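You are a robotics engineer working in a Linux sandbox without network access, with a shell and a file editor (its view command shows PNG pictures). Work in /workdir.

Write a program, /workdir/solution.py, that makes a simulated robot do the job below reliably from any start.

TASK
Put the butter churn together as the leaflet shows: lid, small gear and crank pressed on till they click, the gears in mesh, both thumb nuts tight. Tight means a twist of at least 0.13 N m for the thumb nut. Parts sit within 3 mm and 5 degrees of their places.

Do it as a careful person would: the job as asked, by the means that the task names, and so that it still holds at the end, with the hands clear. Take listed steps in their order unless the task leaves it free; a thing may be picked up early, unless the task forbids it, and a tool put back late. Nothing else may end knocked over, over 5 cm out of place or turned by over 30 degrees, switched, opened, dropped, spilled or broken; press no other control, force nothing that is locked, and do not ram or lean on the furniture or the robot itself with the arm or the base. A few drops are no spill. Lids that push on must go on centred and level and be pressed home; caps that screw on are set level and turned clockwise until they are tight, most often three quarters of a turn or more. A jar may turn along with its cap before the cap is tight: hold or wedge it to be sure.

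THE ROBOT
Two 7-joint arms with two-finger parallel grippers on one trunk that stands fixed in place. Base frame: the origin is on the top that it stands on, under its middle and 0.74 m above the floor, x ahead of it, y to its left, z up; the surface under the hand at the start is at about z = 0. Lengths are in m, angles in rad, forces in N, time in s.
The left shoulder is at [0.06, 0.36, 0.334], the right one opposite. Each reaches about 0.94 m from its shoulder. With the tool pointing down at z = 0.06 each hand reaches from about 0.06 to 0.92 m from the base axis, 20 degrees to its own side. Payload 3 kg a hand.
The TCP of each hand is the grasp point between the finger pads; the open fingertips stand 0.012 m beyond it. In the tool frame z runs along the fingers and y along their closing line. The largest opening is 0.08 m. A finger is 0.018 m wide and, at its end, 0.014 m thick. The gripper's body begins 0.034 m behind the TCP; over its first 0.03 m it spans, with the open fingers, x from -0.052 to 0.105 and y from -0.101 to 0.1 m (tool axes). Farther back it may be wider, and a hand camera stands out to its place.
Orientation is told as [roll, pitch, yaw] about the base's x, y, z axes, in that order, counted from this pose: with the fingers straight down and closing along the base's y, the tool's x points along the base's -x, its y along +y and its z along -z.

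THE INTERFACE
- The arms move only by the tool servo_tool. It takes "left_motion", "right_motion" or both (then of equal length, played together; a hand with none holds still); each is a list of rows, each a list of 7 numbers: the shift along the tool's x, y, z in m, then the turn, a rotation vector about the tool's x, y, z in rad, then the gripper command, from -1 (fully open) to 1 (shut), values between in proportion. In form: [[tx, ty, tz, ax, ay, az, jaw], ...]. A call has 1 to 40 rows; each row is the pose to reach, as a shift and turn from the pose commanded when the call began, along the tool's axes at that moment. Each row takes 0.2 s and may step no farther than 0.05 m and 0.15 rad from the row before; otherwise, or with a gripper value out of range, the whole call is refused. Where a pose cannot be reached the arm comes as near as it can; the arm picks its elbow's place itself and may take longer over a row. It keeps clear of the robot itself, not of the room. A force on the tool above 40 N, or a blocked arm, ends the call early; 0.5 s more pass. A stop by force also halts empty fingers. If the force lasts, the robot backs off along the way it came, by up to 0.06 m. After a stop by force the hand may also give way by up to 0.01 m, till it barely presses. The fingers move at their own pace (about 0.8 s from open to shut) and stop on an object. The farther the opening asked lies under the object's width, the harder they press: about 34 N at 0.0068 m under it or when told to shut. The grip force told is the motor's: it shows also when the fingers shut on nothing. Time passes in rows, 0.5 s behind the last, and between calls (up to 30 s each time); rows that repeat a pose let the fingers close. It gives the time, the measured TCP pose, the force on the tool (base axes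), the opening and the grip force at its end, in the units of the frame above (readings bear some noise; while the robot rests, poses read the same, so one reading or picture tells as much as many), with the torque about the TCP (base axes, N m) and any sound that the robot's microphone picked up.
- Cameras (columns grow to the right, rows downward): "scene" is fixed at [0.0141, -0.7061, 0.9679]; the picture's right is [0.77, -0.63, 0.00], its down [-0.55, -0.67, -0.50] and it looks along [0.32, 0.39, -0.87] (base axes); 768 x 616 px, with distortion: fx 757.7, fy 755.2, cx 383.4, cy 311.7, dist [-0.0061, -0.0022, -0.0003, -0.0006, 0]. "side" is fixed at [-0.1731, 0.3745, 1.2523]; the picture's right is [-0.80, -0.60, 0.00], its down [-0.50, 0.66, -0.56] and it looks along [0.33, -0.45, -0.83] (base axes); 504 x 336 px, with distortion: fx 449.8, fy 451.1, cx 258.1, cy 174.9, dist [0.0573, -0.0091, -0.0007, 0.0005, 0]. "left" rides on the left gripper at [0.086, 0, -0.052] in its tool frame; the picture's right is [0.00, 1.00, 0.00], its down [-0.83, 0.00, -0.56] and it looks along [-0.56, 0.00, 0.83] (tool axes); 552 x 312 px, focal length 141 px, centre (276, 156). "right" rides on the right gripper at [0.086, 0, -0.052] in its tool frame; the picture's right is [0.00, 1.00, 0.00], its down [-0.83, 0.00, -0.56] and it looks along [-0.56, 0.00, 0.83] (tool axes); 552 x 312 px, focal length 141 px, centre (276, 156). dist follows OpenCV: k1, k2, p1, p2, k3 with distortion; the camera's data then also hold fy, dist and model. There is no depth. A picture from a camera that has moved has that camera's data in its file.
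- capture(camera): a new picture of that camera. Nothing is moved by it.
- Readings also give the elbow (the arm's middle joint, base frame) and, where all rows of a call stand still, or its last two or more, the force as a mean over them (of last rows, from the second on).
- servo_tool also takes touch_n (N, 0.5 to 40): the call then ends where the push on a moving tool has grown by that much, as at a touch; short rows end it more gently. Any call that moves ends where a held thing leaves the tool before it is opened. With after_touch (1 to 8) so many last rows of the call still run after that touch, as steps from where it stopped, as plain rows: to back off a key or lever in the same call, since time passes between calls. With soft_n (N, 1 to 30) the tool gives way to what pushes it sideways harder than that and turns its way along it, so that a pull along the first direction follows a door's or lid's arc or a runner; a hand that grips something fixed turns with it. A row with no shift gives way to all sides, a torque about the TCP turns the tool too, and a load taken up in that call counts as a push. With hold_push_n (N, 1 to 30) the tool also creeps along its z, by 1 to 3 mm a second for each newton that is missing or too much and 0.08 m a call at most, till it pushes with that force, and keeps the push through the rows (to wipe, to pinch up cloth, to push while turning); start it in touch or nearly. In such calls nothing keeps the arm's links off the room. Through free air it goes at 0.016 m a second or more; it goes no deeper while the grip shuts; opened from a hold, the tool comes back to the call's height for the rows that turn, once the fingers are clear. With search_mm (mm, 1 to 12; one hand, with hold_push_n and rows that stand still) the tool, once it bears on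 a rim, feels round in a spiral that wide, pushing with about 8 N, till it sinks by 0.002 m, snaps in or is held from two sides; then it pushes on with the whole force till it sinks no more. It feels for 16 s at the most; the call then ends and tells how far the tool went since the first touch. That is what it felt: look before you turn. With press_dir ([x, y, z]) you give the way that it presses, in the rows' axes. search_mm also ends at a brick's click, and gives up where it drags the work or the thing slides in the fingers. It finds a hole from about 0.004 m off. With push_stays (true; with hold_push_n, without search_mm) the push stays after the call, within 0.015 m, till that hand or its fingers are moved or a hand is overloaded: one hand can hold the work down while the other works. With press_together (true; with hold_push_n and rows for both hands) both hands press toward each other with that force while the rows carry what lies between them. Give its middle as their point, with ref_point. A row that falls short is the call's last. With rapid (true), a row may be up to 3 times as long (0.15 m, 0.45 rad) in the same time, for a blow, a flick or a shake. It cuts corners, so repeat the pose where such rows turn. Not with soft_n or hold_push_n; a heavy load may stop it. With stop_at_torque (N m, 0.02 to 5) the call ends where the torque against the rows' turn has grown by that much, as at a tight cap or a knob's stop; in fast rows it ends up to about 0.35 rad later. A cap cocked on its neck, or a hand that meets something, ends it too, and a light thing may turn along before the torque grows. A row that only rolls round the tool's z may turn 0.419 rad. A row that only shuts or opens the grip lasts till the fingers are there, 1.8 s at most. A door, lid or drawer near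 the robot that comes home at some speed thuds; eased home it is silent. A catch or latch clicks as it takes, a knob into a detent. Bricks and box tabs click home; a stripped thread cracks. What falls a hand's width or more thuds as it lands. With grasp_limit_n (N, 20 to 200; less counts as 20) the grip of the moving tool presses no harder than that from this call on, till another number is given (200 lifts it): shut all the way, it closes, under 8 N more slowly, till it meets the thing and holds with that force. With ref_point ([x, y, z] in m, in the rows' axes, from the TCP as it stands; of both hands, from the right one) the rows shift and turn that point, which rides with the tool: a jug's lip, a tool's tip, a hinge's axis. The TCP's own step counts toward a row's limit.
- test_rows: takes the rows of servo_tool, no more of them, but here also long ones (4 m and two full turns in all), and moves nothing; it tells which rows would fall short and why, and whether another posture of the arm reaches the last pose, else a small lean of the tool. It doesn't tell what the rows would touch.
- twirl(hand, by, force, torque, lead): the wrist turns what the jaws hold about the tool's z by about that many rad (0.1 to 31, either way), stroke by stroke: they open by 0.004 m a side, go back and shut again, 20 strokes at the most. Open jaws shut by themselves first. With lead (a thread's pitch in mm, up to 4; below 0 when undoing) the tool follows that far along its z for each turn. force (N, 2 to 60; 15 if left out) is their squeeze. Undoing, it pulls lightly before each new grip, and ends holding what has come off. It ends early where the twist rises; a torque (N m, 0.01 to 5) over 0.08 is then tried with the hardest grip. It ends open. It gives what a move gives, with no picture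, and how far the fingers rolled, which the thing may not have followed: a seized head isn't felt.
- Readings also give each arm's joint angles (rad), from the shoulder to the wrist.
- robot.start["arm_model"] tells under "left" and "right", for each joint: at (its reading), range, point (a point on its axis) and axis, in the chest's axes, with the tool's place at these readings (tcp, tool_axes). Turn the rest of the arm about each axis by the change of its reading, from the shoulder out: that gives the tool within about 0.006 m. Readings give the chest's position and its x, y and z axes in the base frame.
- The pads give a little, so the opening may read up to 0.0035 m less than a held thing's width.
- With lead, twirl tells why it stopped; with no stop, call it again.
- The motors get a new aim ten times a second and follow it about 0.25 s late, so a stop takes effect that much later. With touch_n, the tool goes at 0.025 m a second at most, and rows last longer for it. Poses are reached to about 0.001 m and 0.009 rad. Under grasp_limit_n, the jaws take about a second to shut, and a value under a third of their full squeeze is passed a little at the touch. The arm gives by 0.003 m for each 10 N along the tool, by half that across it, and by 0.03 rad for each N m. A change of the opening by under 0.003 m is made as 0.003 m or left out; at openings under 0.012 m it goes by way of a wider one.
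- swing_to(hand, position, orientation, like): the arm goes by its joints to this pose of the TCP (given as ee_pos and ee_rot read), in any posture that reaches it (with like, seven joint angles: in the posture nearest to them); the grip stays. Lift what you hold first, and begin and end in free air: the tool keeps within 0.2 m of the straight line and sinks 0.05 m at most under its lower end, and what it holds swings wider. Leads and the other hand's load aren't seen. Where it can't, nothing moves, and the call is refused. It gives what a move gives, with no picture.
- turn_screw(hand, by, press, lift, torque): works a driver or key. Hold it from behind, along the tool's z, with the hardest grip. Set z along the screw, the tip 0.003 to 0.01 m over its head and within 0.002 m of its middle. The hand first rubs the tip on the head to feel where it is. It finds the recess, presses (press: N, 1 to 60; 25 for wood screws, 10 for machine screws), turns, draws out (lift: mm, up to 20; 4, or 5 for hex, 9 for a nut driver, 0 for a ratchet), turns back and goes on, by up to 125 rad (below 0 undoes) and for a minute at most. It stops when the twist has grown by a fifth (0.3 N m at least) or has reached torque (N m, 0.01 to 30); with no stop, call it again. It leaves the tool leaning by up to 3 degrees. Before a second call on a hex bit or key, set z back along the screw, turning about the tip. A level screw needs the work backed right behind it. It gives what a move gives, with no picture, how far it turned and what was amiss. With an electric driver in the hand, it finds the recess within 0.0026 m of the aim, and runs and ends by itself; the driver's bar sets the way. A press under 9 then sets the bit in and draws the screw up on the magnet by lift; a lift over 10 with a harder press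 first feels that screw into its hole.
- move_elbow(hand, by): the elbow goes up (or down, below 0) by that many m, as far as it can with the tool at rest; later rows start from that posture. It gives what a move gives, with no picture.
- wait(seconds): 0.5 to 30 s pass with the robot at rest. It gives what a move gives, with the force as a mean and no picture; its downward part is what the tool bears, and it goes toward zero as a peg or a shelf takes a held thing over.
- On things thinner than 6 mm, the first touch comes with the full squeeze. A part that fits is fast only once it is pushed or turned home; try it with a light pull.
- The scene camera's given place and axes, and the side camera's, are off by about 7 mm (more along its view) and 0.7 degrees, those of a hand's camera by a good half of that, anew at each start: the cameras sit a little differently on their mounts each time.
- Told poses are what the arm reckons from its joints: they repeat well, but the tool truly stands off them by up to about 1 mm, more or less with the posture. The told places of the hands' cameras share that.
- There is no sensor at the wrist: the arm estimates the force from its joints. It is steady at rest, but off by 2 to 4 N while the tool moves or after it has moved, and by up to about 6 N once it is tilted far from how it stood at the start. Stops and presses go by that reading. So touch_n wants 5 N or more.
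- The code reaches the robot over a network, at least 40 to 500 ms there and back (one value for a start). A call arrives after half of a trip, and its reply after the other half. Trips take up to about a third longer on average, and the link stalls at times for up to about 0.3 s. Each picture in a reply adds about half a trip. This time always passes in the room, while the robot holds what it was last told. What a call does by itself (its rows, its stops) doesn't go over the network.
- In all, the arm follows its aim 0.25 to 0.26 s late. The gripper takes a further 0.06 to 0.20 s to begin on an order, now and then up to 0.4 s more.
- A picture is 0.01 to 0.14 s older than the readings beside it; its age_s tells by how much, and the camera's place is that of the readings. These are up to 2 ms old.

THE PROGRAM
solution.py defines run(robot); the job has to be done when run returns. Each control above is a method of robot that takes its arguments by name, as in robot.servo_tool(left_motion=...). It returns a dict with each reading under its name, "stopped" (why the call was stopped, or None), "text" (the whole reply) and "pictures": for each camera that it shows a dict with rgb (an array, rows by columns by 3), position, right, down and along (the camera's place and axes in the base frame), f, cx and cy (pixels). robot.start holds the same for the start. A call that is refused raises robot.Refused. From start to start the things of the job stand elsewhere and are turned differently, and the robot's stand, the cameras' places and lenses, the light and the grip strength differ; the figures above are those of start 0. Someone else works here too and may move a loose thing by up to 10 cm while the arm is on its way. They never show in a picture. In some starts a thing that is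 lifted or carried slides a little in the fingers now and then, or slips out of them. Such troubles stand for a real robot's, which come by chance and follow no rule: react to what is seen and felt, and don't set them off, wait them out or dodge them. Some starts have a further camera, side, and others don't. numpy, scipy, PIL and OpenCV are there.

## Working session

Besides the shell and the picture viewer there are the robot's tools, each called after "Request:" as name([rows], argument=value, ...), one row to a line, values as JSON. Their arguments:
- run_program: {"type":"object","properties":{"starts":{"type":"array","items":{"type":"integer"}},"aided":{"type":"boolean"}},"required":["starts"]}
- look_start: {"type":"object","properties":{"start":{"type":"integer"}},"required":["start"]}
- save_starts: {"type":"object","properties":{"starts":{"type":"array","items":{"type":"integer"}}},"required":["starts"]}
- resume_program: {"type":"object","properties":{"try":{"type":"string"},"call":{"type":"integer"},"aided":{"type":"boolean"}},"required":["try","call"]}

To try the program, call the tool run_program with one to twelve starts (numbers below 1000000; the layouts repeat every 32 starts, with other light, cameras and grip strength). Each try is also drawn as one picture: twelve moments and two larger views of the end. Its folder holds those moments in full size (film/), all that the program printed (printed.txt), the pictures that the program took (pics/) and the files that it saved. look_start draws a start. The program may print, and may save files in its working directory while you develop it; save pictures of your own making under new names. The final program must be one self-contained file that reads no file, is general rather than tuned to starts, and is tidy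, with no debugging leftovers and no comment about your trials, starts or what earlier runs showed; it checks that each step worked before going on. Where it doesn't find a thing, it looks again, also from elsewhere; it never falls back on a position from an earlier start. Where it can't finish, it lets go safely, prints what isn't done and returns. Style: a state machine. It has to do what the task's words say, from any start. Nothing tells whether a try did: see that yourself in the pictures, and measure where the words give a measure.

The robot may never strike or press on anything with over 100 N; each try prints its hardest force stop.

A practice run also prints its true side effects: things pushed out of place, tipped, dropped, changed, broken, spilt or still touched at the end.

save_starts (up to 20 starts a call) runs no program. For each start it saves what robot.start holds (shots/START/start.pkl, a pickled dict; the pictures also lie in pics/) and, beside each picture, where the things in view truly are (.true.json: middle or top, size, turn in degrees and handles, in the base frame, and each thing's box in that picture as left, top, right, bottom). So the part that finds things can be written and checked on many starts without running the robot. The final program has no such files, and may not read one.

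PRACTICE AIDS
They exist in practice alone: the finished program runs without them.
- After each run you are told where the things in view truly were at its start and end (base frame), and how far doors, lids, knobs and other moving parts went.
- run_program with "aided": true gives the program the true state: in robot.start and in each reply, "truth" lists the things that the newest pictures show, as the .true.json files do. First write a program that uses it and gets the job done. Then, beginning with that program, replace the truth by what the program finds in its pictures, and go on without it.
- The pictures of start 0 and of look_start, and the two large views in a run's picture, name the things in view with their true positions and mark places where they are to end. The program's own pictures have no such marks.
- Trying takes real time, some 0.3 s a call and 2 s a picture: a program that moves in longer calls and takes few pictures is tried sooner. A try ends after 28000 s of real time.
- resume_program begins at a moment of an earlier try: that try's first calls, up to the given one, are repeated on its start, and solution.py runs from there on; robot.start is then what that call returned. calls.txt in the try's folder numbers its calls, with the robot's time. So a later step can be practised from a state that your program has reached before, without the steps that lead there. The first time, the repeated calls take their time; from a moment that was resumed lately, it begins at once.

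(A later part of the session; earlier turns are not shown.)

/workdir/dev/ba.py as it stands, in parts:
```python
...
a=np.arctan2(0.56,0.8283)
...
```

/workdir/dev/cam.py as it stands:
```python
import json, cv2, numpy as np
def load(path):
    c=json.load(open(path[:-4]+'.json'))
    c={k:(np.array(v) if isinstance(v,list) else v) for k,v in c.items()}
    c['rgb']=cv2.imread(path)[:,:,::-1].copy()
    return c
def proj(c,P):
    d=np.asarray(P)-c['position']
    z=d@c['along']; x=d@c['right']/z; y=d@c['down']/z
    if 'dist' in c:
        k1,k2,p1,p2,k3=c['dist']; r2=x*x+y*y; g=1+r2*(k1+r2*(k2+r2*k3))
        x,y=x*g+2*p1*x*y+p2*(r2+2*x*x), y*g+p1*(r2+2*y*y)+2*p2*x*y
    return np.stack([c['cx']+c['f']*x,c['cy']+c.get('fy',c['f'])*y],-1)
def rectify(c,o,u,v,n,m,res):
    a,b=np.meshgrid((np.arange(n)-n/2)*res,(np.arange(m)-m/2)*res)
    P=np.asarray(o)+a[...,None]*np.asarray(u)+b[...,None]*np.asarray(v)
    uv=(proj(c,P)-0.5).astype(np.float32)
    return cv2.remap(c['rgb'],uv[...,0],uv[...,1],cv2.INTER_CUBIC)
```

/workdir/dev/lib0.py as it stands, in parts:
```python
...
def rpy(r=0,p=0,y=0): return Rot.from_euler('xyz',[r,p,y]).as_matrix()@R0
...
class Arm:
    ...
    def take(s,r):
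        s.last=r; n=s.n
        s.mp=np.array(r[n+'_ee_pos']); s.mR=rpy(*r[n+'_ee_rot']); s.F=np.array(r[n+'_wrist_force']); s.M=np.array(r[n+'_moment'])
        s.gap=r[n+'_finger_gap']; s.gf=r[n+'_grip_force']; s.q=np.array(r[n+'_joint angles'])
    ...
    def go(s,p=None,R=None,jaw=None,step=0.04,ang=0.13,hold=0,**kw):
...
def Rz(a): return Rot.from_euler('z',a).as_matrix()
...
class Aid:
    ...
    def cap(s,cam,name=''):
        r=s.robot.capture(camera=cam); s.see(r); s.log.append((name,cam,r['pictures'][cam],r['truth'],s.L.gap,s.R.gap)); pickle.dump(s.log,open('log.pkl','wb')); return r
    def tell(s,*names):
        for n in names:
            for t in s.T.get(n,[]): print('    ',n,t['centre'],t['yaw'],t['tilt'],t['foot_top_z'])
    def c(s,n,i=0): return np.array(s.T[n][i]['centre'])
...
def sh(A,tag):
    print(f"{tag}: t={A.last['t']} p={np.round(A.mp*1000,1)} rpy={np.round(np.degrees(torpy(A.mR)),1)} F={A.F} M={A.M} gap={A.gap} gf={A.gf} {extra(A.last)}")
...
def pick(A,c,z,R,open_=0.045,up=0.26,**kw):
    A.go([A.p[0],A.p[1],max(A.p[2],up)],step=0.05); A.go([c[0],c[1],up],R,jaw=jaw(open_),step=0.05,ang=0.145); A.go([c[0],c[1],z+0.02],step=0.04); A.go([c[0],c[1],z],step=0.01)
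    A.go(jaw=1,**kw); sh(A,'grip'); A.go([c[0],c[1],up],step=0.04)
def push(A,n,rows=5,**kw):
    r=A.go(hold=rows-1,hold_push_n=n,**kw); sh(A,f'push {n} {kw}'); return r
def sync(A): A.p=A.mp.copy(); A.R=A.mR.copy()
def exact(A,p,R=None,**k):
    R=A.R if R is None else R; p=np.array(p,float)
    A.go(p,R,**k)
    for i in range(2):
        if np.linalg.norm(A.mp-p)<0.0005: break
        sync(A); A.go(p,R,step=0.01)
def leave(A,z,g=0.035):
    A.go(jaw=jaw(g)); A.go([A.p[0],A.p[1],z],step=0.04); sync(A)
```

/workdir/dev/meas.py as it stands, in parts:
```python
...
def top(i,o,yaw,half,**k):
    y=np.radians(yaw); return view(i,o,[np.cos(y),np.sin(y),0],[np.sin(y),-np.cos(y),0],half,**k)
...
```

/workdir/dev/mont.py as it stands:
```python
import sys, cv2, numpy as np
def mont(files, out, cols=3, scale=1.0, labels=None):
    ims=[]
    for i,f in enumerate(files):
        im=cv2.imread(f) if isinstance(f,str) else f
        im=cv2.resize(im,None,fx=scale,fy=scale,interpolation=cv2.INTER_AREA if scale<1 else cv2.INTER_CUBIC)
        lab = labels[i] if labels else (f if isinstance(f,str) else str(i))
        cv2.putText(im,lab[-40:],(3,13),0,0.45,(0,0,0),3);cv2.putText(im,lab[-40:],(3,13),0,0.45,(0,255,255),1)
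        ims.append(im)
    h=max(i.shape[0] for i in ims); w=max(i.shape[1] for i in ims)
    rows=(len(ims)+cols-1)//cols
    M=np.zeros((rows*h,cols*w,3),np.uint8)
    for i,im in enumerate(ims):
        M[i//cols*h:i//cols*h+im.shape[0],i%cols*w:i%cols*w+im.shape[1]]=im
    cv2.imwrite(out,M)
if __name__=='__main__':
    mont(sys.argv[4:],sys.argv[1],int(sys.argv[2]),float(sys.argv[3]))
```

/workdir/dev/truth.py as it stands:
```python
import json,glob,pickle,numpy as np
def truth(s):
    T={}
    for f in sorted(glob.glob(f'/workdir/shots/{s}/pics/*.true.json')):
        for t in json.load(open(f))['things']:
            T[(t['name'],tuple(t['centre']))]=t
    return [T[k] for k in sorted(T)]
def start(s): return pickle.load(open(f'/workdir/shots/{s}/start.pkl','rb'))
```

```bash
cd /workdir; cat runs/009_start28/calls.txt | tail -45 | cut -c1-200; cat dev/meas.py; python3 -c "
import sys; sys.path.insert(0,'dev')
import pickle
from mont import mont
log=pickle.load(open(f'runs/004_start0/log.pkl','rb'))
mont([log[i][2]['rgb'][:,:,::-1].copy() for i in range(14,24)],'dev/m.png',3,1.0)
"
```

```text
55 80.4 s servo_tool
56 81.7 s servo_tool
57 83.7 s servo_tool
58 86.1 s servo_tool
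59 87.2 s servo_tool
60 88.0 s servo_tool
61 88.9 s servo_tool
62 89.1 s capture
63 91.7 s servo_tool
64 93.5 s servo_tool
65 96.2 s servo_tool
66 97.8 s servo_tool
67 99.3 s servo_tool
68 100.3 s servo_tool
69 100.5 s capture
70 101.4 s servo_tool
71 103.8 s servo_tool
72 106.4 s servo_tool
73 107.6 s servo_tool
74 108.9 s servo_tool
75 111.5 s servo_tool
76 113.8 s servo_tool
77 114.8 s servo_tool
78 115.7 s servo_tool
79 116.5 s servo_tool
80 116.7 s capture
81 118.3 s servo_tool
82 119.4 s servo_tool
83 120.4 s servo_tool
84 120.6 s capture
85 121.5 s servo_tool
86 124.1 s servo_tool
87 125.8 s servo_tool
88 126.6 s servo_tool
89 127.9 s servo_tool
90 129.7 s servo_tool
91 132.6 s servo_tool
92 133.8 s servo_tool
93 136.6 s servo_tool
94 137.6 s servo_tool
95 137.7 s capture
96 140.3 s servo_tool
97 141.3 s servo_tool
98 142.4 s servo_tool
99 142.5 s capture
import sys; sys.path.insert(0,'/workdir/dev')
from cam import *; from mont import mont
from ba import corrected
import pickle
X={'right':np.r_[np.array([3.4,0.0,-2.8])*1e-3,np.radians([-0.253,0.145,-0.019])],'left':np.r_[np.array([0.2,-1.7,3.3])*1e-3,np.radians([-0.39,0.362,0.575])]}
log=pickle.load(open('/workdir/runs/004_start0/log.pkl','rb'))
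def view(i,o,u,v,half,px=620,tick=5):
    c=corrected(log[i][2],X[log[i][1]]); res=2*half/px
    im=rectify(c,o,u,v,px,px,res)[:,:,::-1].copy()
    ov=im.copy()
    for k in range(-200,201,tick):
        p=int(round(px/2+k*1e-3/res))
        cv2.line(ov,(p,0),(p,px),(0,255,255) if k else (0,0,255)); cv2.line(ov,(0,p),(px,p),(0,255,255) if k else (0,0,255))
    im=cv2.addWeighted(im,0.75,ov,0.25,0)
    for k in range(-200,201,tick*2):
        p=int(round(px/2+k*1e-3/res)); cv2.putText(im,str(k),(p-8,px-5),0,0.38,(0,255,255)); cv2.putText(im,str(-k),(2,p+4),0,0.38,(0,255,255))
    return im
def top(i,o,yaw,half,**k):
    y=np.radians(yaw); return view(i,o,[np.cos(y),np.sin(y),0],[np.sin(y),-np.cos(y),0],half,**k)
def side(i,o,half,**k):
    a=log[i][2]['right']*-1; return view(i,o,a,[0,0,-1],half,**k)
if __name__=='__main__':
    ims=[top(0,[0.272,0.155,0.016],104,0.018),top(3,[0.193,0.073,0.008],67,0.03),top(6,[0.367,0.088,0.032],0,0.012),
     top(12,[0.479,-0.311,0.013],-101,0.068,tick=10),top(15,[0.539,-0.596,0.013],0,0.018),top(17,[0.324,-0.418,0.009],-81,0.06),
     side(5,[0.193,0.073,0.03],0.04),side(10,[0.492,-0.096,0.08],0.09,tick=10),side(2,[0.272,0.155,0.0],0.025)]
    mont(ims,'dev/a.png',3,1)
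```

View /workdir/dev/m.png

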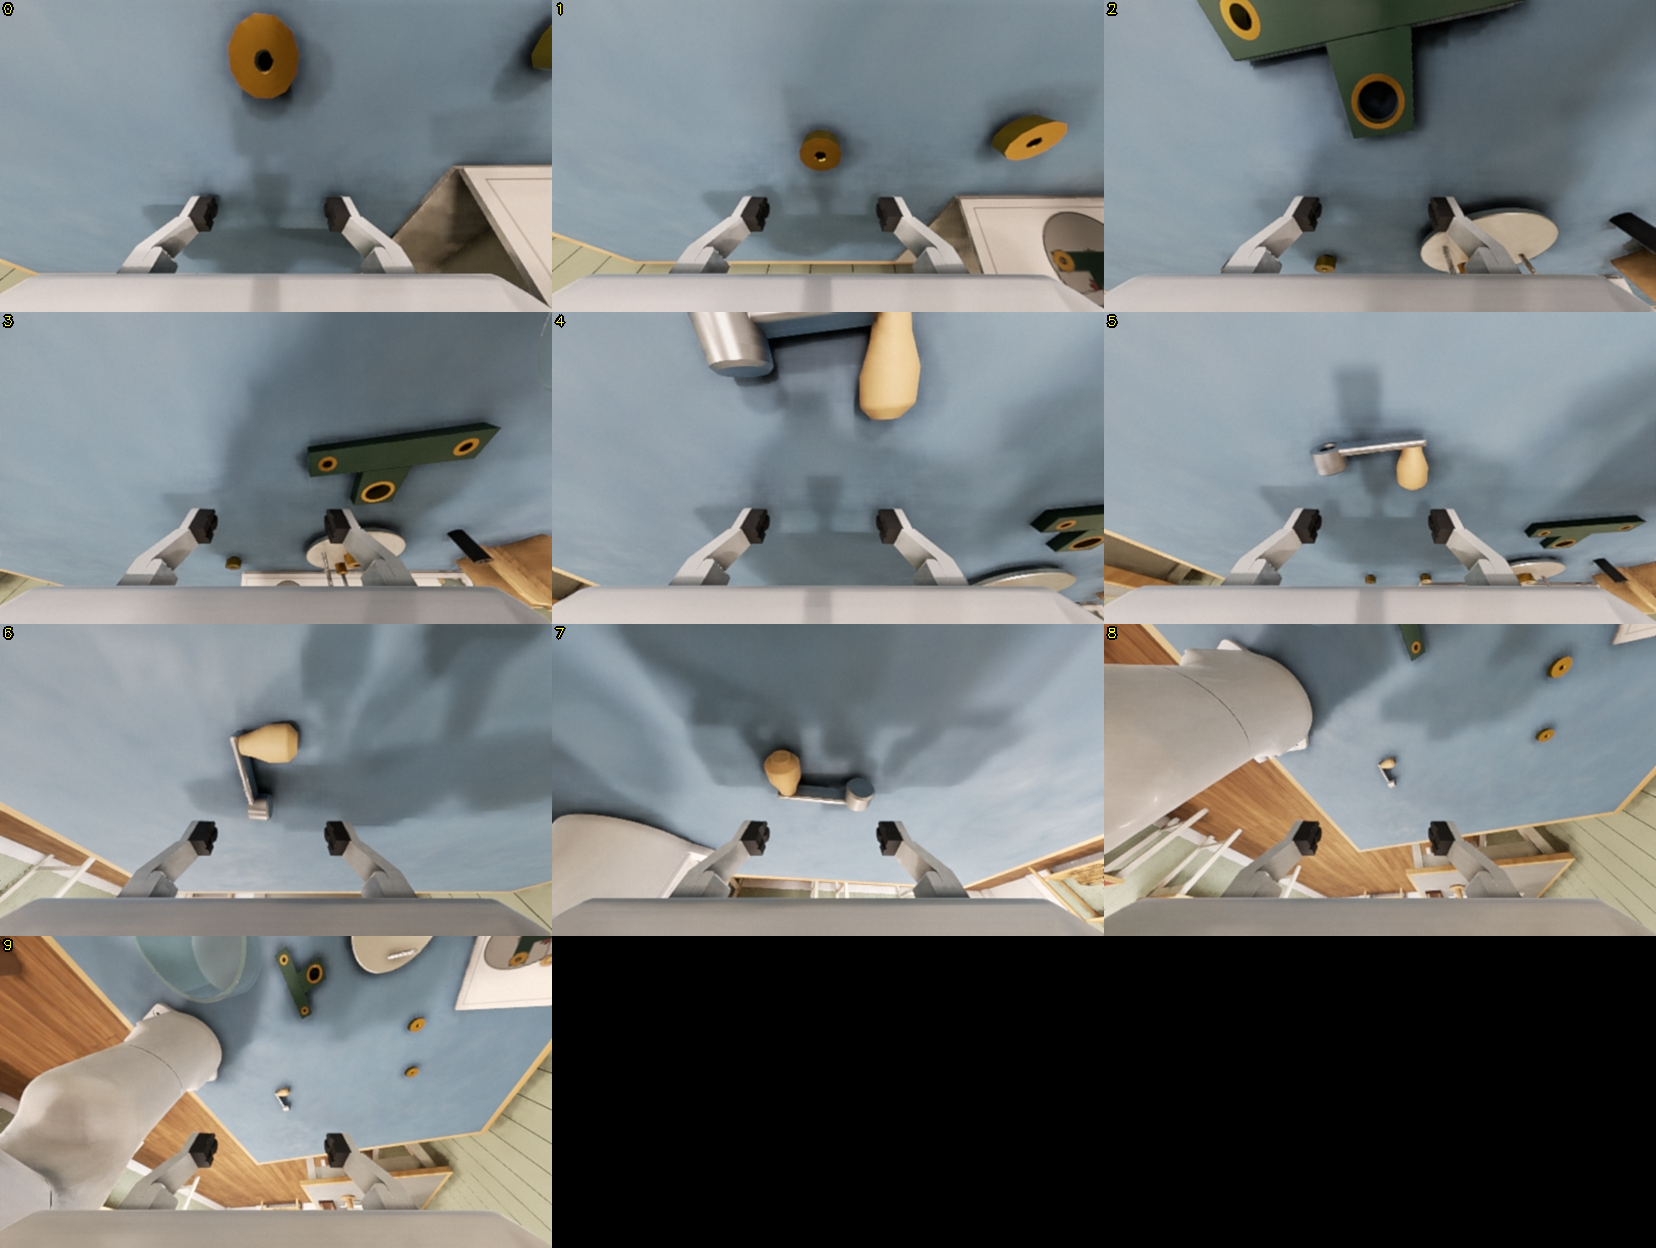

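```bash
cd /workdir; cat > dev/meas3.py <<'E'
import sys; sys.path.insert(0,'/workdir/dev')
from meas import *
from truth import truth
for s in range(32):
    print(s,[(t['name'][-6:],t['yaw'],t['tilt'],t['size'],t['foot_top_z']) for t in truth(s) if 'crank' in t['name']], [(t['name'],t['tilt']) for t in truth(s) if t['tilt']>3 and 'crank' not in t['name']])
for i in (16,17,18,19,20,21): print([ (t['name'],t['centre'],t['yaw']) for t in log[i][4]] if isinstance(log[i][4],list) else None)
ims=[top(16,[0.324,-0.418,0.009],-81,0.15,tick=10),top(17,[0.324,-0.418,0.009],-81,0.15,tick=10),top(23,[0.324,-0.418,0.009],-81,0.15,tick=10),
 top(19,[0.226,-0.581,0.011],96,0.05),top(20,[0.226,-0.581,0.011],96,0.05),top(21,[0.226,-0.581,0.011],96,0.05)]
mont(ims,'dev/a.png',3,1)
E
python3 dev/meas3.py
```

```text
0 [(' crank', 96.0, 81, [0.078, 0.022, 0.039], [-0.004, 0.028])] []
1 [(' crank', 158.0, 81, [0.078, 0.022, 0.039], [-0.004, 0.028])] []
2 [(' crank', -116.0, 81, [0.078, 0.022, 0.039], [-0.004, 0.028])] []
3 [(' crank', -82.0, 81, [0.078, 0.022, 0.039], [-0.004, 0.028])] []
4 [(' crank', 129.0, 81, [0.078, 0.022, 0.039], [-0.004, 0.028])] []
5 [(' crank', 24.0, 81, [0.078, 0.022, 0.039], [-0.004, 0.028])] []
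6 [(' crank', 143.0, 81, [0.078, 0.022, 0.039], [-0.004, 0.028])] []
7 [(' crank', 87.0, 81, [0.078, 0.022, 0.039], [-0.004, 0.028])] []
8 [(' crank', 46.0, 81, [0.078, 0.022, 0.039], [-0.004, 0.028])] []
9 [(' crank', -89.0, 81, [0.078, 0.022, 0.039], [-0.004, 0.028])] []
10 [(' crank', 104.0, 81, [0.078, 0.022, 0.039], [-0.004, 0.028])] []
11 [(' crank', -175.0, 81, [0.078, 0.022, 0.039], [-0.004, 0.028])] []
12 [(' crank', 157.0, 81, [0.078, 0.022, 0.039], [-0.004, 0.028])] []
13 [(' crank', -21.0, 81, [0.078, 0.022, 0.039], [-0.004, 0.028])] []
14 [(' crank', -179.0, 81, [0.078, 0.022, 0.039], [-0.004, 0.028])] []
15 [(' crank', -104.0, 81, [0.078, 0.022, 0.039], [-0.004, 0.028])] []
16 [(' crank', -107.0, 81, [0.078, 0.022, 0.039], [-0.004, 0.028])] []
17 [(' crank', -142.0, 81, [0.078, 0.022, 0.039], [-0.004, 0.028])] []
18 [(' crank', 144.0, 81, [0.078, 0.022, 0.039], [-0.004, 0.028])] []
19 [(' crank', -42.0, 81, [0.078, 0.022, 0.039], [-0.004, 0.028])] []
20 [(' crank', 12.0, 81, [0.078, 0.022, 0.039], [-0.004, 0.028])] []
21 [(' crank', -93.0, 81, [0.078, 0.022, 0.039], [-0.004, 0.028])] []
22 [(' crank', 65.0, 81, [0.078, 0.022, 0.039], [-0.004, 0.028])] []
23 [(' crank', -4.0, 81, [0.078, 0.022, 0.039], [-0.004, 0.028])] []
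24 [(' crank', -88.0, 81, [0.078, 0.022, 0.039], [-0.004, 0.028])] []
25 [(' crank', 7.0, 81, [0.078, 0.022, 0.039], [-0.004, 0.028])] []
26 [(' crank', -164.0, 81, [0.078, 0.022, 0.039], [-0.004, 0.028])] []
27 [(' crank', 12.0, 81, [0.078, 0.022, 0.039], [-0.004, 0.028])] []
28 [(' crank', 56.0, 81, [0.078, 0.022, 0.039], [-0.004, 0.028])] []
29 [(' crank', -141.0, 81, [0.078, 0.022, 0.039], [-0.004, 0.028])] []
30 [(' crank', -148.0, 81, [0.078, 0.022, 0.039], [-0.004, 0.028])] []
31 [(' crank', 176.0, 81, [0.078, 0.022, 0.039], [-0.004, 0.028])] []
None
None
None
None
None
None
```

View /workdir/dev/a.png

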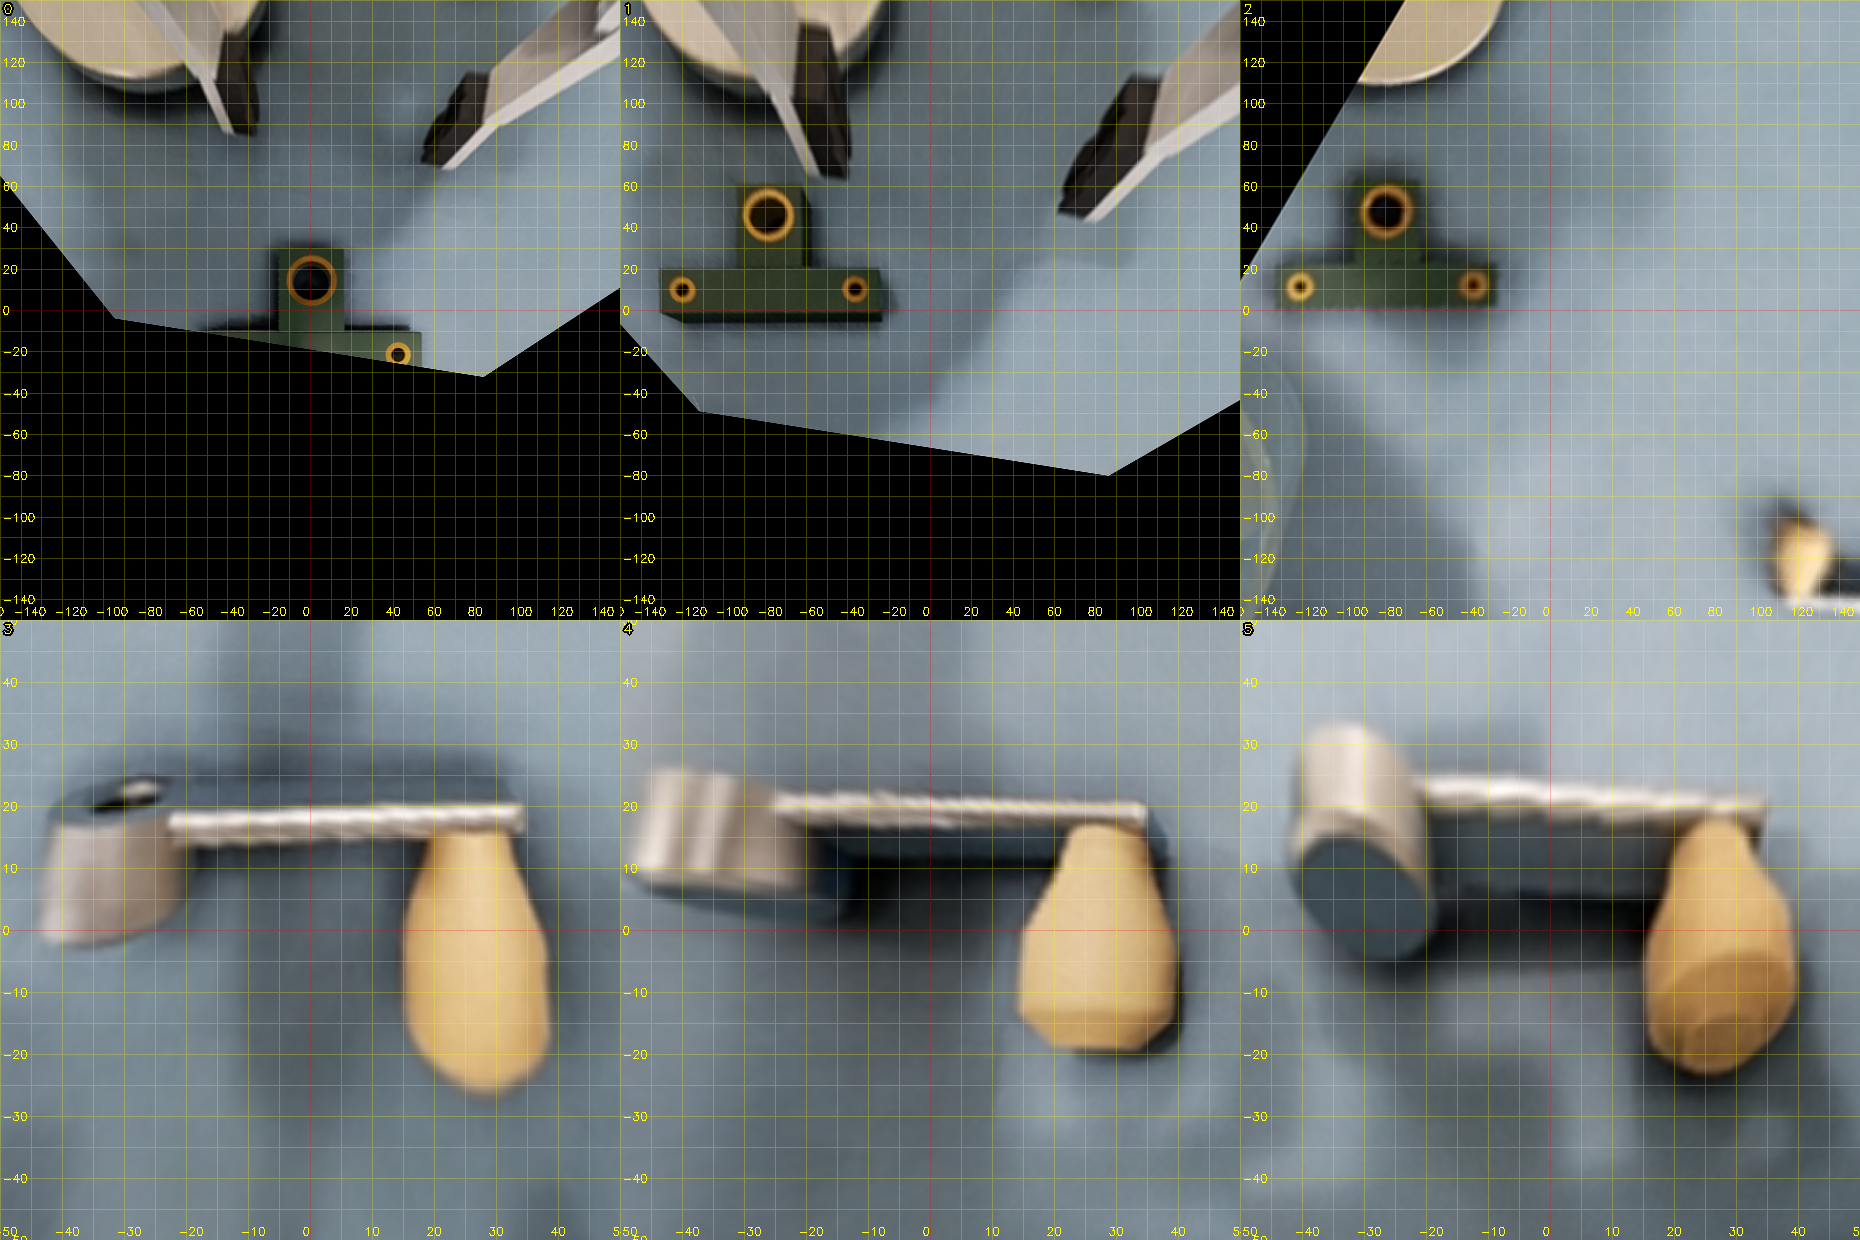

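```bash
cd /workdir; cat > dev/ex7.py <<'E'
def test(A,p,R,via=None):
    rows=[]
    for pp,RR in ([via] if via else [])+[(p,R)]:
        rows.append([float(x) for x in (*(A.R.T@(np.array(pp)-A.p)),*Rot.from_matrix(A.R.T@RR).as_rotvec(),A.jaw)])
    r=A.robot.test_rows(**{A.n+'_motion':rows}); return r
def run(robot):
    a=Aid(robot); L=a.L; a.cap('scene'); a.cap('side'); print(a.T.keys())
    s=np.array([0.102,0.024,0.03]); sync(L)
    for yaw in (-150,-120,-90,-60,0,60,90,120,150,180):
        for pit in (0,-25):
            R=rpy(0,np.radians(pit),np.radians(yaw))
            r=test(L,s,R,via=(s+[0,0,0.23],R)); print(yaw,pit,r['text'] if isinstance(r,dict) else r)
    print(r.keys())
    print(L.last['text'])
E
cat dev/lib0.py dev/ex7.py > solution.py
```

```text
(no output)
```

Request:
resume_program(try="009_start28", call=84, aided=true)

```text
start 28: the program ran to its end; ended at 124 s after 22 calls; force stops 0; side effects: none; picture: runs/010_start28/film.png
truly, at the start (base frame, m): butter churn jar middle [0.237, -0.006, 0.063], turned -173.0 degrees; maple paddle middle [0.312, 0.494, 0.074], turned 115.0 degrees; large gear middle [0.494, 0.283, 0.029], turned 149.0 degrees; gear bridge middle [0.21, -0.154, 0.005], turned -66.0 degrees; black sleeve middle [0.488, 0.05, 0.016], turned -161.0 degrees; black sleeve middle [0.102, 0.024, 0.016], turned -124.0 degrees; butter churn lid middle [0.406, -0.167, 0.034], turned -61.0 degrees; small gear middle [0.379, 0.205, 0.008], turned 114.0 degrees; thumb nut middle [0.298, -0.294, 0.007], turned 51.0 degrees; thumb nut middle [0.23, -0.285, 0.007], turned 145.0 degrees; butter churn crank middle [0.376, 0.013, 0.012], turned 56.0 degrees; butter churn leaflet middle [0.643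, -0.007, 0.133], turned -89.0 degrees
truly, at the end (base frame, m): butter churn jar middle [0.237, -0.007, 0.063], turned -173.0 degrees; maple paddle middle [0.236, -0.007, 0.082], turned 50.0 degrees; large gear middle [0.272, -0.016, 0.171], turned 155.0 degrees; gear bridge middle [0.21, -0.154, 0.005], turned -66.0 degrees; black sleeve middle [0.225, -0.047, 0.146], turned -118.0 degrees; black sleeve middle [0.102, 0.024, 0.016], turned -124.0 degrees; butter churn lid middle [0.237, -0.007, 0.151], turned -105.0 degrees; small gear middle [0.236, -0.007, 0.151], turned 117.0 degrees; thumb nut middle [0.298, -0.294, 0.007], turned 51.0 degrees; thumb nut middle [0.23, -0.285, 0.007], turned 145.0 degrees; butter churn crank middle [0.376, 0.013, 0.012], turned 56.0 degrees; butter churn leaflet middle [0.644, -0.007, 0.133], turned -89.0 degrees
arm would meet the robot's body; short by 0.125 m and 0.0 rad; no clear posture reaches the last pose from here; it does with the tool turned by [-0.244, 0.419, -0.227] rad about the base axes)
0 0 left hand would fall short: row 2 (row 2: the arm would meet the robot's body; short by 0.102 m and 0.0 rad; no clear posture reaches the last pose from here; it does with the tool turned by [0.0, 0.262, 0.0] rad about the base axes)
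0 -25 left hand would fall short: row 1, 2 (row 1: the arm would meet the robot's body; short by 0.003 m and 0.017 rad; no clear posture reaches the last pose from here; it does with the tool turned by [-0.332, 0.367, -0.157] rad about the base axes)
60 0 left hand would fall short: row 2 (row 2: the arm would meet the robot's body; short by 0.101 m and 0.0 rad; another posture of the arm reaches the last pose)
60 -25 left hand would fall short: row 1, 2 (row 1: the arm would meet the robot's body; short by 0.034 m and 0.332 rad; no clear posture reaches the last pose from here; it does with the tool turned by [-0.489, -0.105, -0.157] rad about the base axes)
90 0 left hand would fall short: row 1, 2 (row 1: the arm would meet the robot's body; short by 0.015 m and 0.192 rad; no clear posture reaches the last pose from here; it does with the tool turned by [-0.367, 0.367, 0.0] rad about the base axes)
90 -25 left hand would fall short: row 1, 2 (row 1: the arm would meet the robot's body; short by 0.038 m and 0.506 rad; no clear posture reaches the last pose from here)
120 0 left hand would fall short: row 1, 2 (row 1: the arm would meet the robot's body; short by 0.038 m and 0.628 rad; no clear posture reaches the last pose from here; it does with the tool turned by [-0.262, 0.454, 0.0] rad about the base axes)
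120 -25 left hand would fall short: row 1, 2 (row 1: the arm would meet the robot's body; short by 0.049 m and 0.82 rad; no clear posture reaches the last pose from here; it does with the tool turned by [-0.122, 0.209, 0.105] rad about the base axes)
150 0 left hand would fall short: row 1, 2 (row 1: the arm would meet the robot's body; short by 0.055 m and 1.117 rad; another posture of the arm reaches the last pose)
150 -25 left hand would fall short: row 1, 2 (row 1: the arm would meet the robot's body; short by 0.059 m and 1.187 rad; another posture of the arm reaches the last pose)
180 0 every row is in reach
180 -25 every row is in reach
dict_keys(['stopped', 'text', 'every row is in reach', 'truth', 'pictures'])
taken
```

```bash
cd /workdir; cat runs/010_start28/printed.txt
```

```text
dict_keys(['butter churn jar', 'maple paddle', 'large gear', 'gear bridge', 'black sleeve', 'butter churn lid', 'small gear', 'thumb nut', 'butter churn crank', 'butter churn leaflet'])
-150 0 every row is in reach
-150 -25 every row is in reach
-120 0 every row is in reach
-120 -25 every row is in reach
-90 0 left hand would fall short: row 2 (row 2: the arm would meet the robot's body; short by 0.091 m and 0.0 rad; no clear posture reaches the last pose from here; it does with the tool turned by [0.0, 0.524, 0.0] rad about the base axes)
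-90 -25 left hand would fall short: row 2 (row 2: the arm would meet the robot's body; short by 0.029 m and 0.0 rad; no clear posture reaches the last pose from here; it does with the tool turned by [0.0, 0.244, -0.105] rad about the base axes)
-60 0 left hand would fall short: row 2 (row 2: the arm would meet the robot's body; short by 0.056 m and 0.0 rad; no clear posture reaches the last pose from here; it does with the tool turned by [-0.262, 0.454, 0.0] rad about the base axes)
-60 -25 left hand would fall short: row 2 (row 2: the arm would meet the robot's body; short by 0.125 m and 0.0 rad; no clear posture reaches the last pose from here; it does with the tool turned by [-0.244, 0.419, -0.227] rad about the base axes)
0 0 left hand would fall short: row 2 (row 2: the arm would meet the robot's body; short by 0.102 m and 0.0 rad; no clear posture reaches the last pose from here; it does with the tool turned by [0.0, 0.262, 0.0] rad about the base axes)
0 -25 left hand would fall short: row 1, 2 (row 1: the arm would meet the robot's body; short by 0.003 m and 0.017 rad; no clear posture reaches the last pose from here; it does with the tool turned by [-0.332, 0.367, -0.157] rad about the base axes)
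60 0 left hand would fall short: row 2 (row 2: the arm would meet the robot's body; short by 0.101 m and 0.0 rad; another posture of the arm reaches the last pose)
60 -25 left hand would fall short: row 1, 2 (row 1: the arm would meet the robot's body; short by 0.034 m and 0.332 rad; no clear posture reaches the last pose from here; it does with the tool turned by [-0.489, -0.105, -0.157] rad about the base axes)
90 0 left hand would fall short: row 1, 2 (row 1: the arm would meet the robot's body; short by 0.015 m and 0.192 rad; no clear posture reaches the last pose from here; it does with the tool turned by [-0.367, 0.367, 0.0] rad about the base axes)
90 -25 left hand would fall short: row 1, 2 (row 1: the arm would meet the robot's body; short by 0.038 m and 0.506 rad; no clear posture reaches the last pose from here)
120 0 left hand would fall short: row 1, 2 (row 1: the arm would meet the robot's body; short by 0.038 m and 0.628 rad; no clear posture reaches the last pose from here; it does with the tool turned by [-0.262, 0.454, 0.0] rad about the base axes)
120 -25 left hand would fall short: row 1, 2 (row 1: the arm would meet the robot's body; short by 0.049 m and 0.82 rad; no clear posture reaches the last pose from here; it does with the tool turned by [-0.122, 0.209, 0.105] rad about the base axes)
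150 0 left hand would fall short: row 1, 2 (row 1: the arm would meet the robot's body; short by 0.055 m and 1.117 rad; another posture of the arm reaches the last pose)
150 -25 left hand would fall short: row 1, 2 (row 1: the arm would meet the robot's body; short by 0.059 m and 1.187 rad; another posture of the arm reaches the last pose)
180 0 every row is in reach
180 -25 every row is in reach
dict_keys(['stopped', 'text', 'every row is in reach', 'truth', 'pictures'])
taken
```

```bash
cd /workdir; cat > dev/ex7.py <<'E'
def run(robot):
    a=Aid(robot); L=a.L; sync(L); a.cap('scene'); a.cap('side'); print(a.T.keys())
    j=np.array([0.2366,-0.0067,0]); ly=np.radians(-105.2)
    at=lambda x,y:j+Rz(ly)@[x,y,0]
    D=np.radians
    pick(L,[0.102,0.024],0.031,rpy(0,0,D(-146)),up=0.27,open_=0.03)
    s=at(-0.042,0)
    L.go([s[0],s[1],0.27],rpy(0,0,ly),step=0.05); exact(L,[s[0],s[1],0.225]); a.cap('left','sleeve over'); a.tell('black sleeve')
    L.go([s[0],s[1],0.163],step=0.004,touch_n=6); sh(L,'sleeve touch')
    if L.mp[2]>0.19:
        push(L,6,5,search_mm=4); sync(L); L.go([L.p[0],L.p[1],0.163],step=0.004,touch_n=6); sh(L,'sleeve touch')
    leave(L,0.26,0.025); a.cap('left','sleeve on'); a.tell('black sleeve','butter churn lid')
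    b=a.c('gear bridge'); by=a.yaw('gear bridge'); a.tell('gear bridge')
    pick(L,b,0.0138,rpy(0,0,by),up=0.25,open_=0.08); a.cap('left','bridge held'); a.tell('gear bridge')
    s=at(0,0.0205)
    L.go([s[0],s[1],0.25],rpy(0,0,ly),step=0.05); exact(L,[s[0],s[1],0.222]); a.cap('left','bridge over'); a.tell('gear bridge','large gear','black sleeve')
    L.go([s[0],s[1],0.170],step=0.004,touch_n=6); sh(L,'bridge touch'); a.cap('left','bridge touch'); a.tell('gear bridge')
    if L.mp[2]>0.179:
        push(L,6,5,search_mm=4); sync(L); L.go([L.p[0],L.p[1],0.170],step=0.004,touch_n=6); sh(L,'bridge touch')
    leave(L,0.26,0.08); a.cap('left','bridge on'); a.tell('gear bridge','butter churn lid')
    n=sorted(a.T['thumb nut'],key=lambda t:-t['centre'][0])
    pick(L,n[1]['centre'],0.0155,rpy(0,0,D(-70)),up=0.23,open_=0.045)
    s=at(0.042,0)
    L.go([s[0],s[1],0.23],rpy(0,0,D(-70)),step=0.05); exact(L,[s[0],s[1],0.208]); a.cap('left','nut over'); a.tell('thumb nut')
    L.go([s[0],s[1],0.180],step=0.003,touch_n=5); sh(L,'nut touch'); a.cap('left','nut touch'); a.tell('thumb nut')
    print(L.last['text'])
    for i in range(3):
        r=robot.twirl(hand='left',by=12,lead=1.0,torque=0.2); L.take(r); sync(L); sh(L,'twirl'); print(r['text']); a.cap('left','twirl'); a.tell('thumb nut','butter churn jar','butter churn lid')
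        if r['stopped']: break
E
cat dev/lib0.py dev/ex7.py > solution.py
```

```text
(no output)
```

Request:
resume_program(try="009_start28", call=84, aided=true)

```text
start 28: the program ran to its end; ended at 188 s after 49 calls; force stops 0; side effects: none; picture: runs/011_start28/film.png
truly, at the start (base frame, m): butter churn jar middle [0.237, -0.006, 0.063], turned -173.0 degrees; maple paddle middle [0.312, 0.494, 0.074], turned 115.0 degrees; large gear middle [0.494, 0.283, 0.029], turned 149.0 degrees; gear bridge middle [0.21, -0.154, 0.005], turned -66.0 degrees; black sleeve middle [0.488, 0.05, 0.016], turned -161.0 degrees; black sleeve middle [0.102, 0.024, 0.016], turned -124.0 degrees; butter churn lid middle [0.406, -0.167, 0.034], turned -61.0 degrees; small gear middle [0.379, 0.205, 0.008], turned 114.0 degrees; thumb nut middle [0.298, -0.294, 0.007], turned 51.0 degrees; thumb nut middle [0.23, -0.285, 0.007], turned 145.0 degrees; butter churn crank middle [0.376, 0.013, 0.012], turned 56.0 degrees; butter churn leaflet middle [0.643, -0.007, 0.133], turned -89.0 degrees
truly, at the end (base frame, m): butter churn jar middle [0.237, -0.007, 0.063], turned -173.0 degrees; maple paddle middle [0.237, -0.007, 0.082], turned 49.0 degrees; large gear middle [0.272, -0.016, 0.171], turned 155.0 degrees; gear bridge middle [0.257, -0.013, 0.166], turned -105.0 degrees; black sleeve middle [0.225, -0.047, 0.146], turned -118.0 degrees; black sleeve middle [0.248, 0.034, 0.146], turned -83.0 degrees; butter churn lid middle [0.237, -0.007, 0.151], turned -105.0 degrees; small gear middle [0.237, -0.007, 0.151], turned 117.0 degrees; thumb nut middle [0.298, -0.294, 0.007], turned 51.0 degrees; thumb nut middle [0.23,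 -0.285, 0.007], turned 145.0 degrees; butter churn crank middle [0.376, 0.013, 0.012], turned 56.0 degrees; butter churn leaflet middle [0.644, -0.007, 0.133], turned -89.0 degrees
 line, as far along as the tool got
     thumb nut [0.298, -0.294, 0.007] 51.0 0 [0.0, 0.013]
     thumb nut [0.23, -0.285, 0.007] 145.0 0 [0.0, 0.013]
t: 185.4
left_ee_pos: [0.226, -0.0471, 0.1974]
left_ee_rot: [0.0, 0.002, -1.22]
left_wrist_force: [1.6, 0.7, 0.2]
left_moment: [-0.11, 0.15, 0.09]
left_finger_gap: 0.0
left_grip_force: 33.9
left_joint angles: [1.087, -0.099, 0.098, 2.578, 0.014, 0.665, -0.047]
left_elbow: [0.076, 0.3119, 0.6571]
right_ee_pos: [0.4005, -0.4997, 0.3495]
right_ee_rot: [0.0, 0.0, 0.0]
right_wrist_force: [-1.0, 2.3, 1.6]
right_moment: [-0.23, -0.18, -0.02]
right_finger_gap: 0.0799
right_grip_force: 0.2
right_joint angles: [-0.124, -0.592, -0.239, 2.58, -0.145, 1.145, -0.264]
right_elbow: [-0.052, -0.3659, 0.6411]
left joints allow a turn about the tool's z of: [3.665, -2.094]
chest position: [0.0001, -0.0002, 0.3339]
chest axes: [[1.0, 0.0, 0.0], [0.0, 1.0, 0.0], [0.0, 0.0, 1.0]]
stops so far: 1, the hardest at 40 N
stopped in row 6 (left hand): the force on the tool changed by as much as was asked; the commanded pose now lies on the row's line, as far along as the tool got
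twirl: t=187.7 p=[226.  -47.1 197.4] rpy=[  0.    0.1 -69.9] F=[ 1.5  0.4 -0.2] M=[-0.1   0.14  0.1 ] gap=0.0 gf=34.1 stops so far: 1, the hardest at 40 N | fingers rolled: 0.0 | strokes: 0 | stopped: the jaws are shut, and hold nothing
t: 187.7
left_ee_pos: [0.226, -0.0471, 0.1974]
left_ee_rot: [0.0, 0.002, -1.22]
left_wrist_force: [1.5, 0.4, -0.2]
left_mean force: [1.62, 0.39, -0.27]
left_moment: [-0.1, 0.14, 0.1]
left_finger_gap: 0.0
left_grip_force: 34.1
left_joint angles: [1.087, -0.099, 0.098, 2.578, 0.014, 0.665, -0.047]
left_elbow: [0.076, 0.3119, 0.6571]
right_ee_pos: [0.4006, -0.4997, 0.3495]
right_ee_rot: [0.0, 0.0, 0.0]
right_wrist_force: [-1.0, 2.3, 1.4]
right_mean force: [-1.13, 2.21, 1.41]
right_moment: [-0.24, -0.17, -0.02]
right_finger_gap: 0.0799
right_grip_force: 0.1
right_joint angles: [-0.124, -0.592, -0.239, 2.58, -0.145, 1.145, -0.264]
right_elbow: [-0.052, -0.3659, 0.6411]
chest position: [0.0001, -0.0002, 0.3339]
chest axes: [[1.0, 0.0, 0.0], [0.0, 1.0, 0.0], [0.0, 0.0, 1.0]]
stops so far: 1, the hardest at 40 N
fingers rolled: 0.0
strokes: 0
stopped: the jaws are shut, and hold nothing
     thumb nut [0.298, -0.294, 0.007] 51.0 0 [0.0, 0.013]
     thumb nut [0.23, -0.285, 0.007] 145.0 0 [0.0, 0.013]
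     butter churn jar [0.237, -0.007, 0.063] -173.0 0 [0.0, 0.125]
     butter churn lid [0.237, -0.007, 0.151] -105.0 0 [0.117, 0.185]
```

```bash
cd /workdir; cat runs/011_start28/printed.txt
```

```text
dict_keys(['butter churn jar', 'maple paddle', 'large gear', 'gear bridge', 'black sleeve', 'butter churn lid', 'small gear', 'thumb nut', 'butter churn crank', 'butter churn leaflet'])
grip: t=130.7 p=[101.8  24.3  32.1] rpy=[   0.     0.2 -146. ] F=[ 1.3  0.6 -0.1] M=[-0.03  0.14  0.08] gap=0.0151 gf=44.0 stops so far: 1, the hardest at 40 N
     black sleeve [0.225, -0.047, 0.146] -118.0 0 [0.13, 0.162]
     black sleeve [0.249, 0.034, 0.21] -83.0 0 [0.193, 0.226]
sleeve touch: t=138.9 p=[248.2  34.  215.5] rpy=[ 2.00e-01  1.00e-01 -1.05e+02] F=[2.  0.3 0.2] M=[ 0.05  0.3  -0.03] gap=0.0151 gf=44.2 stops so far: 1, the hardest at 40 N | stopped in row 4 (left hand): the force on the tool changed by as much as was asked; the commanded pose now lies on the row's line, as far along as the tool got
push 6 {'search_mm': 4}: t=146.6 p=[248.2  33.9 162.4] rpy=[   0.     0.3 -105. ] F=[0.  0.  1.2] M=[ 0.02  0.1  -0.03] gap=0.0151 gf=43.6 the left tool went since the first touch: [0.0, -0.0001, -0.0532] | stops so far: 1, the hardest at 40 N | stopped in row 5 (left hand): it sank and bears again, or is held from two sides; the commanded pose is now the measured one
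sleeve touch: t=147.5 p=[248.3  33.9 163.3] rpy=[ 1.00e-01  3.00e-01 -1.05e+02] F=[ 0.3  0.3 -0.7] M=[-0.02  0.08 -0.03] gap=0.0151 gf=44.6 stops so far: 1, the hardest at 40 N
     black sleeve [0.225, -0.047, 0.146] -119.0 0 [0.13, 0.162]
     black sleeve [0.248, 0.034, 0.146] -83.0 0 [0.13, 0.162]
     butter churn lid [0.237, -0.007, 0.151] -105.0 0 [0.117, 0.185]
     gear bridge [0.21, -0.154, 0.005] -66.0 0 [0.0, 0.009]
grip: t=157.3 p=[ 209.8 -153.6   13.3] rpy=[ -0.3   0.  -66.2] F=[ 0.3 -0.9  0.1] M=[ 0.11  0.07 -0.02] gap=0.0623 gf=44.1 stops so far: 1, the hardest at 40 N
     gear bridge [0.21, -0.154, 0.241] -66.0 0 [0.236, 0.246]
     gear bridge [0.257, -0.012, 0.213] -105.0 0 [0.209, 0.218]
     large gear [0.272, -0.016, 0.171] 155.0 0 [0.142, 0.199]
     black sleeve [0.225, -0.047, 0.146] -119.0 0 [0.13, 0.162]
     black sleeve [0.248, 0.034, 0.146] -83.0 0 [0.13, 0.162]
bridge touch: t=166.0 p=[256.9 -12.3 175.2] rpy=[-1.000e-01  0.000e+00 -1.051e+02] F=[ 0.7  0.2 -0.5] M=[0.06 0.13 0.02] gap=0.0623 gf=43.6 stops so far: 1, the hardest at 40 N | stopped in row 13 (left hand): the force on the tool changed by as much as was asked; the commanded pose now lies on the row's line, as far along as the tool got
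     gear bridge [0.257, -0.013, 0.167] -105.0 0 [0.162, 0.171]
     gear bridge [0.257, -0.013, 0.167] -105.0 0 [0.162, 0.171]
     butter churn lid [0.237, -0.007, 0.151] -105.0 0 [0.117, 0.185]
grip: t=176.3 p=[ 234.1 -244.7   20. ] rpy=[  0.2  -0.1 -75.3] F=[1.5 0.  0.5] M=[0.1  0.11 0.08] gap=0.0 gf=34.5 stops so far: 1, the hardest at 40 N
     thumb nut [0.298, -0.294, 0.007] 51.0 0 [0.0, 0.013]
     thumb nut [0.23, -0.285, 0.007] 145.0 0 [0.0, 0.013]
nut touch: t=185.4 p=[226.  -47.1 197.4] rpy=[  0.    0.1 -69.9] F=[1.6 0.7 0.2] M=[-0.11  0.15  0.09] gap=0.0 gf=33.9 stops so far: 1, the hardest at 40 N | stopped in row 6 (left hand): the force on the tool changed by as much as was asked; the commanded pose now lies on the row's line, as far along as the tool got
     thumb nut [0.298, -0.294, 0.007] 51.0 0 [0.0, 0.013]
     thumb nut [0.23, -0.285, 0.007] 145.0 0 [0.0, 0.013]
t: 185.4
left_ee_pos: [0.226, -0.0471, 0.1974]
left_ee_rot: [0.0, 0.002, -1.22]
left_wrist_force: [1.6, 0.7, 0.2]
left_moment: [-0.11, 0.15, 0.09]
left_finger_gap: 0.0
left_grip_force: 33.9
left_joint angles: [1.087, -0.099, 0.098, 2.578, 0.014, 0.665, -0.047]
left_elbow: [0.076, 0.3119, 0.6571]
right_ee_pos: [0.4005, -0.4997, 0.3495]
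right_ee_rot: [0.0, 0.0, 0.0]
right_wrist_force: [-1.0, 2.3, 1.6]
right_moment: [-0.23, -0.18, -0.02]
right_finger_gap: 0.0799
right_grip_force: 0.2
right_joint angles: [-0.124, -0.592, -0.239, 2.58, -0.145, 1.145, -0.264]
right_elbow: [-0.052, -0.3659, 0.6411]
left joints allow a turn about the tool's z of: [3.665, -2.094]
chest position: [0.0001, -0.0002, 0.3339]
chest axes: [[1.0, 0.0, 0.0], [0.0, 1.0, 0.0], [0.0, 0.0, 1.0]]
stops so far: 1, the hardest at 40 N
stopped in row 6 (left hand): the force on the tool changed by as much as was asked; the commanded pose now lies on the row's line, as far along as the tool got
twirl: t=187.7 p=[226.  -47.1 197.4] rpy=[  0.    0.1 -69.9] F=[ 1.5  0.4 -0.2] M=[-0.1   0.14  0.1 ] gap=0.0 gf=34.1 stops so far: 1, the hardest at 40 N | fingers rolled: 0.0 | strokes: 0 | stopped: the jaws are shut, and hold nothing
t: 187.7
left_ee_pos: [0.226, -0.0471, 0.1974]
left_ee_rot: [0.0, 0.002, -1.22]
left_wrist_force: [1.5, 0.4, -0.2]
left_mean force: [1.62, 0.39, -0.27]
left_moment: [-0.1, 0.14, 0.1]
left_finger_gap: 0.0
left_grip_force: 34.1
left_joint angles: [1.087, -0.099, 0.098, 2.578, 0.014, 0.665, -0.047]
left_elbow: [0.076, 0.3119, 0.6571]
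right_ee_pos: [0.4006, -0.4997, 0.3495]
right_ee_rot: [0.0, 0.0, 0.0]
right_wrist_force: [-1.0, 2.3, 1.4]
right_mean force: [-1.13, 2.21, 1.41]
right_moment: [-0.24, -0.17, -0.02]
right_finger_gap: 0.0799
right_grip_force: 0.1
right_joint angles: [-0.124, -0.592, -0.239, 2.58, -0.145, 1.145, -0.264]
right_elbow: [-0.052, -0.3659, 0.6411]
chest position: [0.0001, -0.0002, 0.3339]
chest axes: [[1.0, 0.0, 0.0], [0.0, 1.0, 0.0], [0.0, 0.0, 1.0]]
stops so far: 1, the hardest at 40 N
fingers rolled: 0.0
strokes: 0
stopped: the jaws are shut, and hold nothing
     thumb nut [0.298, -0.294, 0.007] 51.0 0 [0.0, 0.013]
     thumb nut [0.23, -0.285, 0.007] 145.0 0 [0.0, 0.013]
     butter churn jar [0.237, -0.007, 0.063] -173.0 0 [0.0, 0.125]
     butter churn lid [0.237, -0.007, 0.151] -105.0 0 [0.117, 0.185]
```

```bash
cd /workdir; tail -32 runs/011_start28/calls.txt; cat > dev/ex8.py <<'E'
def run(robot):
    a=Aid(robot); L=a.L; sync(L); a.cap('scene'); print(a.T.keys())
    j=np.array([0.2366,-0.0067,0]); ly=np.radians(-105.2)
    at=lambda x,y:j+Rz(ly)@[x,y,0]
    D=np.radians
    a.R.go([0.3,-0.65,0.4],step=0.05)
    pick(L,[0.298,-0.294],0.0155,rpy(0,0,D(-105)),up=0.23,open_=0.045)
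    if L.gap<0.01: return
    s=at(0.042,0)
    L.go([s[0],s[1],0.23],rpy(0,0,D(-105)),step=0.05); exact(L,[s[0],s[1],0.208]); a.cap('left','nut over'); a.tell('thumb nut')
    L.go([s[0],s[1],0.180],step=0.003,touch_n=8); sh(L,'nut touch'); a.cap('left','nut touch'); a.tell('thumb nut')
    for i in range(3):
        r=robot.twirl(hand='left',by=12,lead=1.0,torque=0.2); L.take(r); sync(L); sh(L,'twirl');  a.cap('left','twirl'); a.tell('thumb nut','butter churn jar','butter churn lid')
        if r['stopped']: break
E
cat dev/lib0.py dev/ex8.py > solution.py
```

```text
102 149.8 s servo_tool
103 150.0 s capture
104 150.9 s servo_tool
105 152.7 s servo_tool
106 154.6 s servo_tool
107 155.6 s servo_tool
108 157.3 s servo_tool
109 159.3 s servo_tool
110 159.5 s capture
111 161.4 s servo_tool
112 162.4 s servo_tool
113 162.6 s capture
114 166.0 s servo_tool
115 166.2 s capture
116 167.3 s servo_tool
117 168.7 s servo_tool
118 168.9 s capture
119 169.8 s servo_tool
120 171.7 s servo_tool
121 173.8 s servo_tool
122 174.9 s servo_tool
123 176.3 s servo_tool
124 178.3 s servo_tool
125 180.0 s servo_tool
126 180.8 s servo_tool
127 182.5 s servo_tool
128 183.3 s servo_tool
129 183.5 s capture
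130 185.4 s servo_tool
131 185.5 s capture
132 187.7 s twirl
133 187.9 s capture
```

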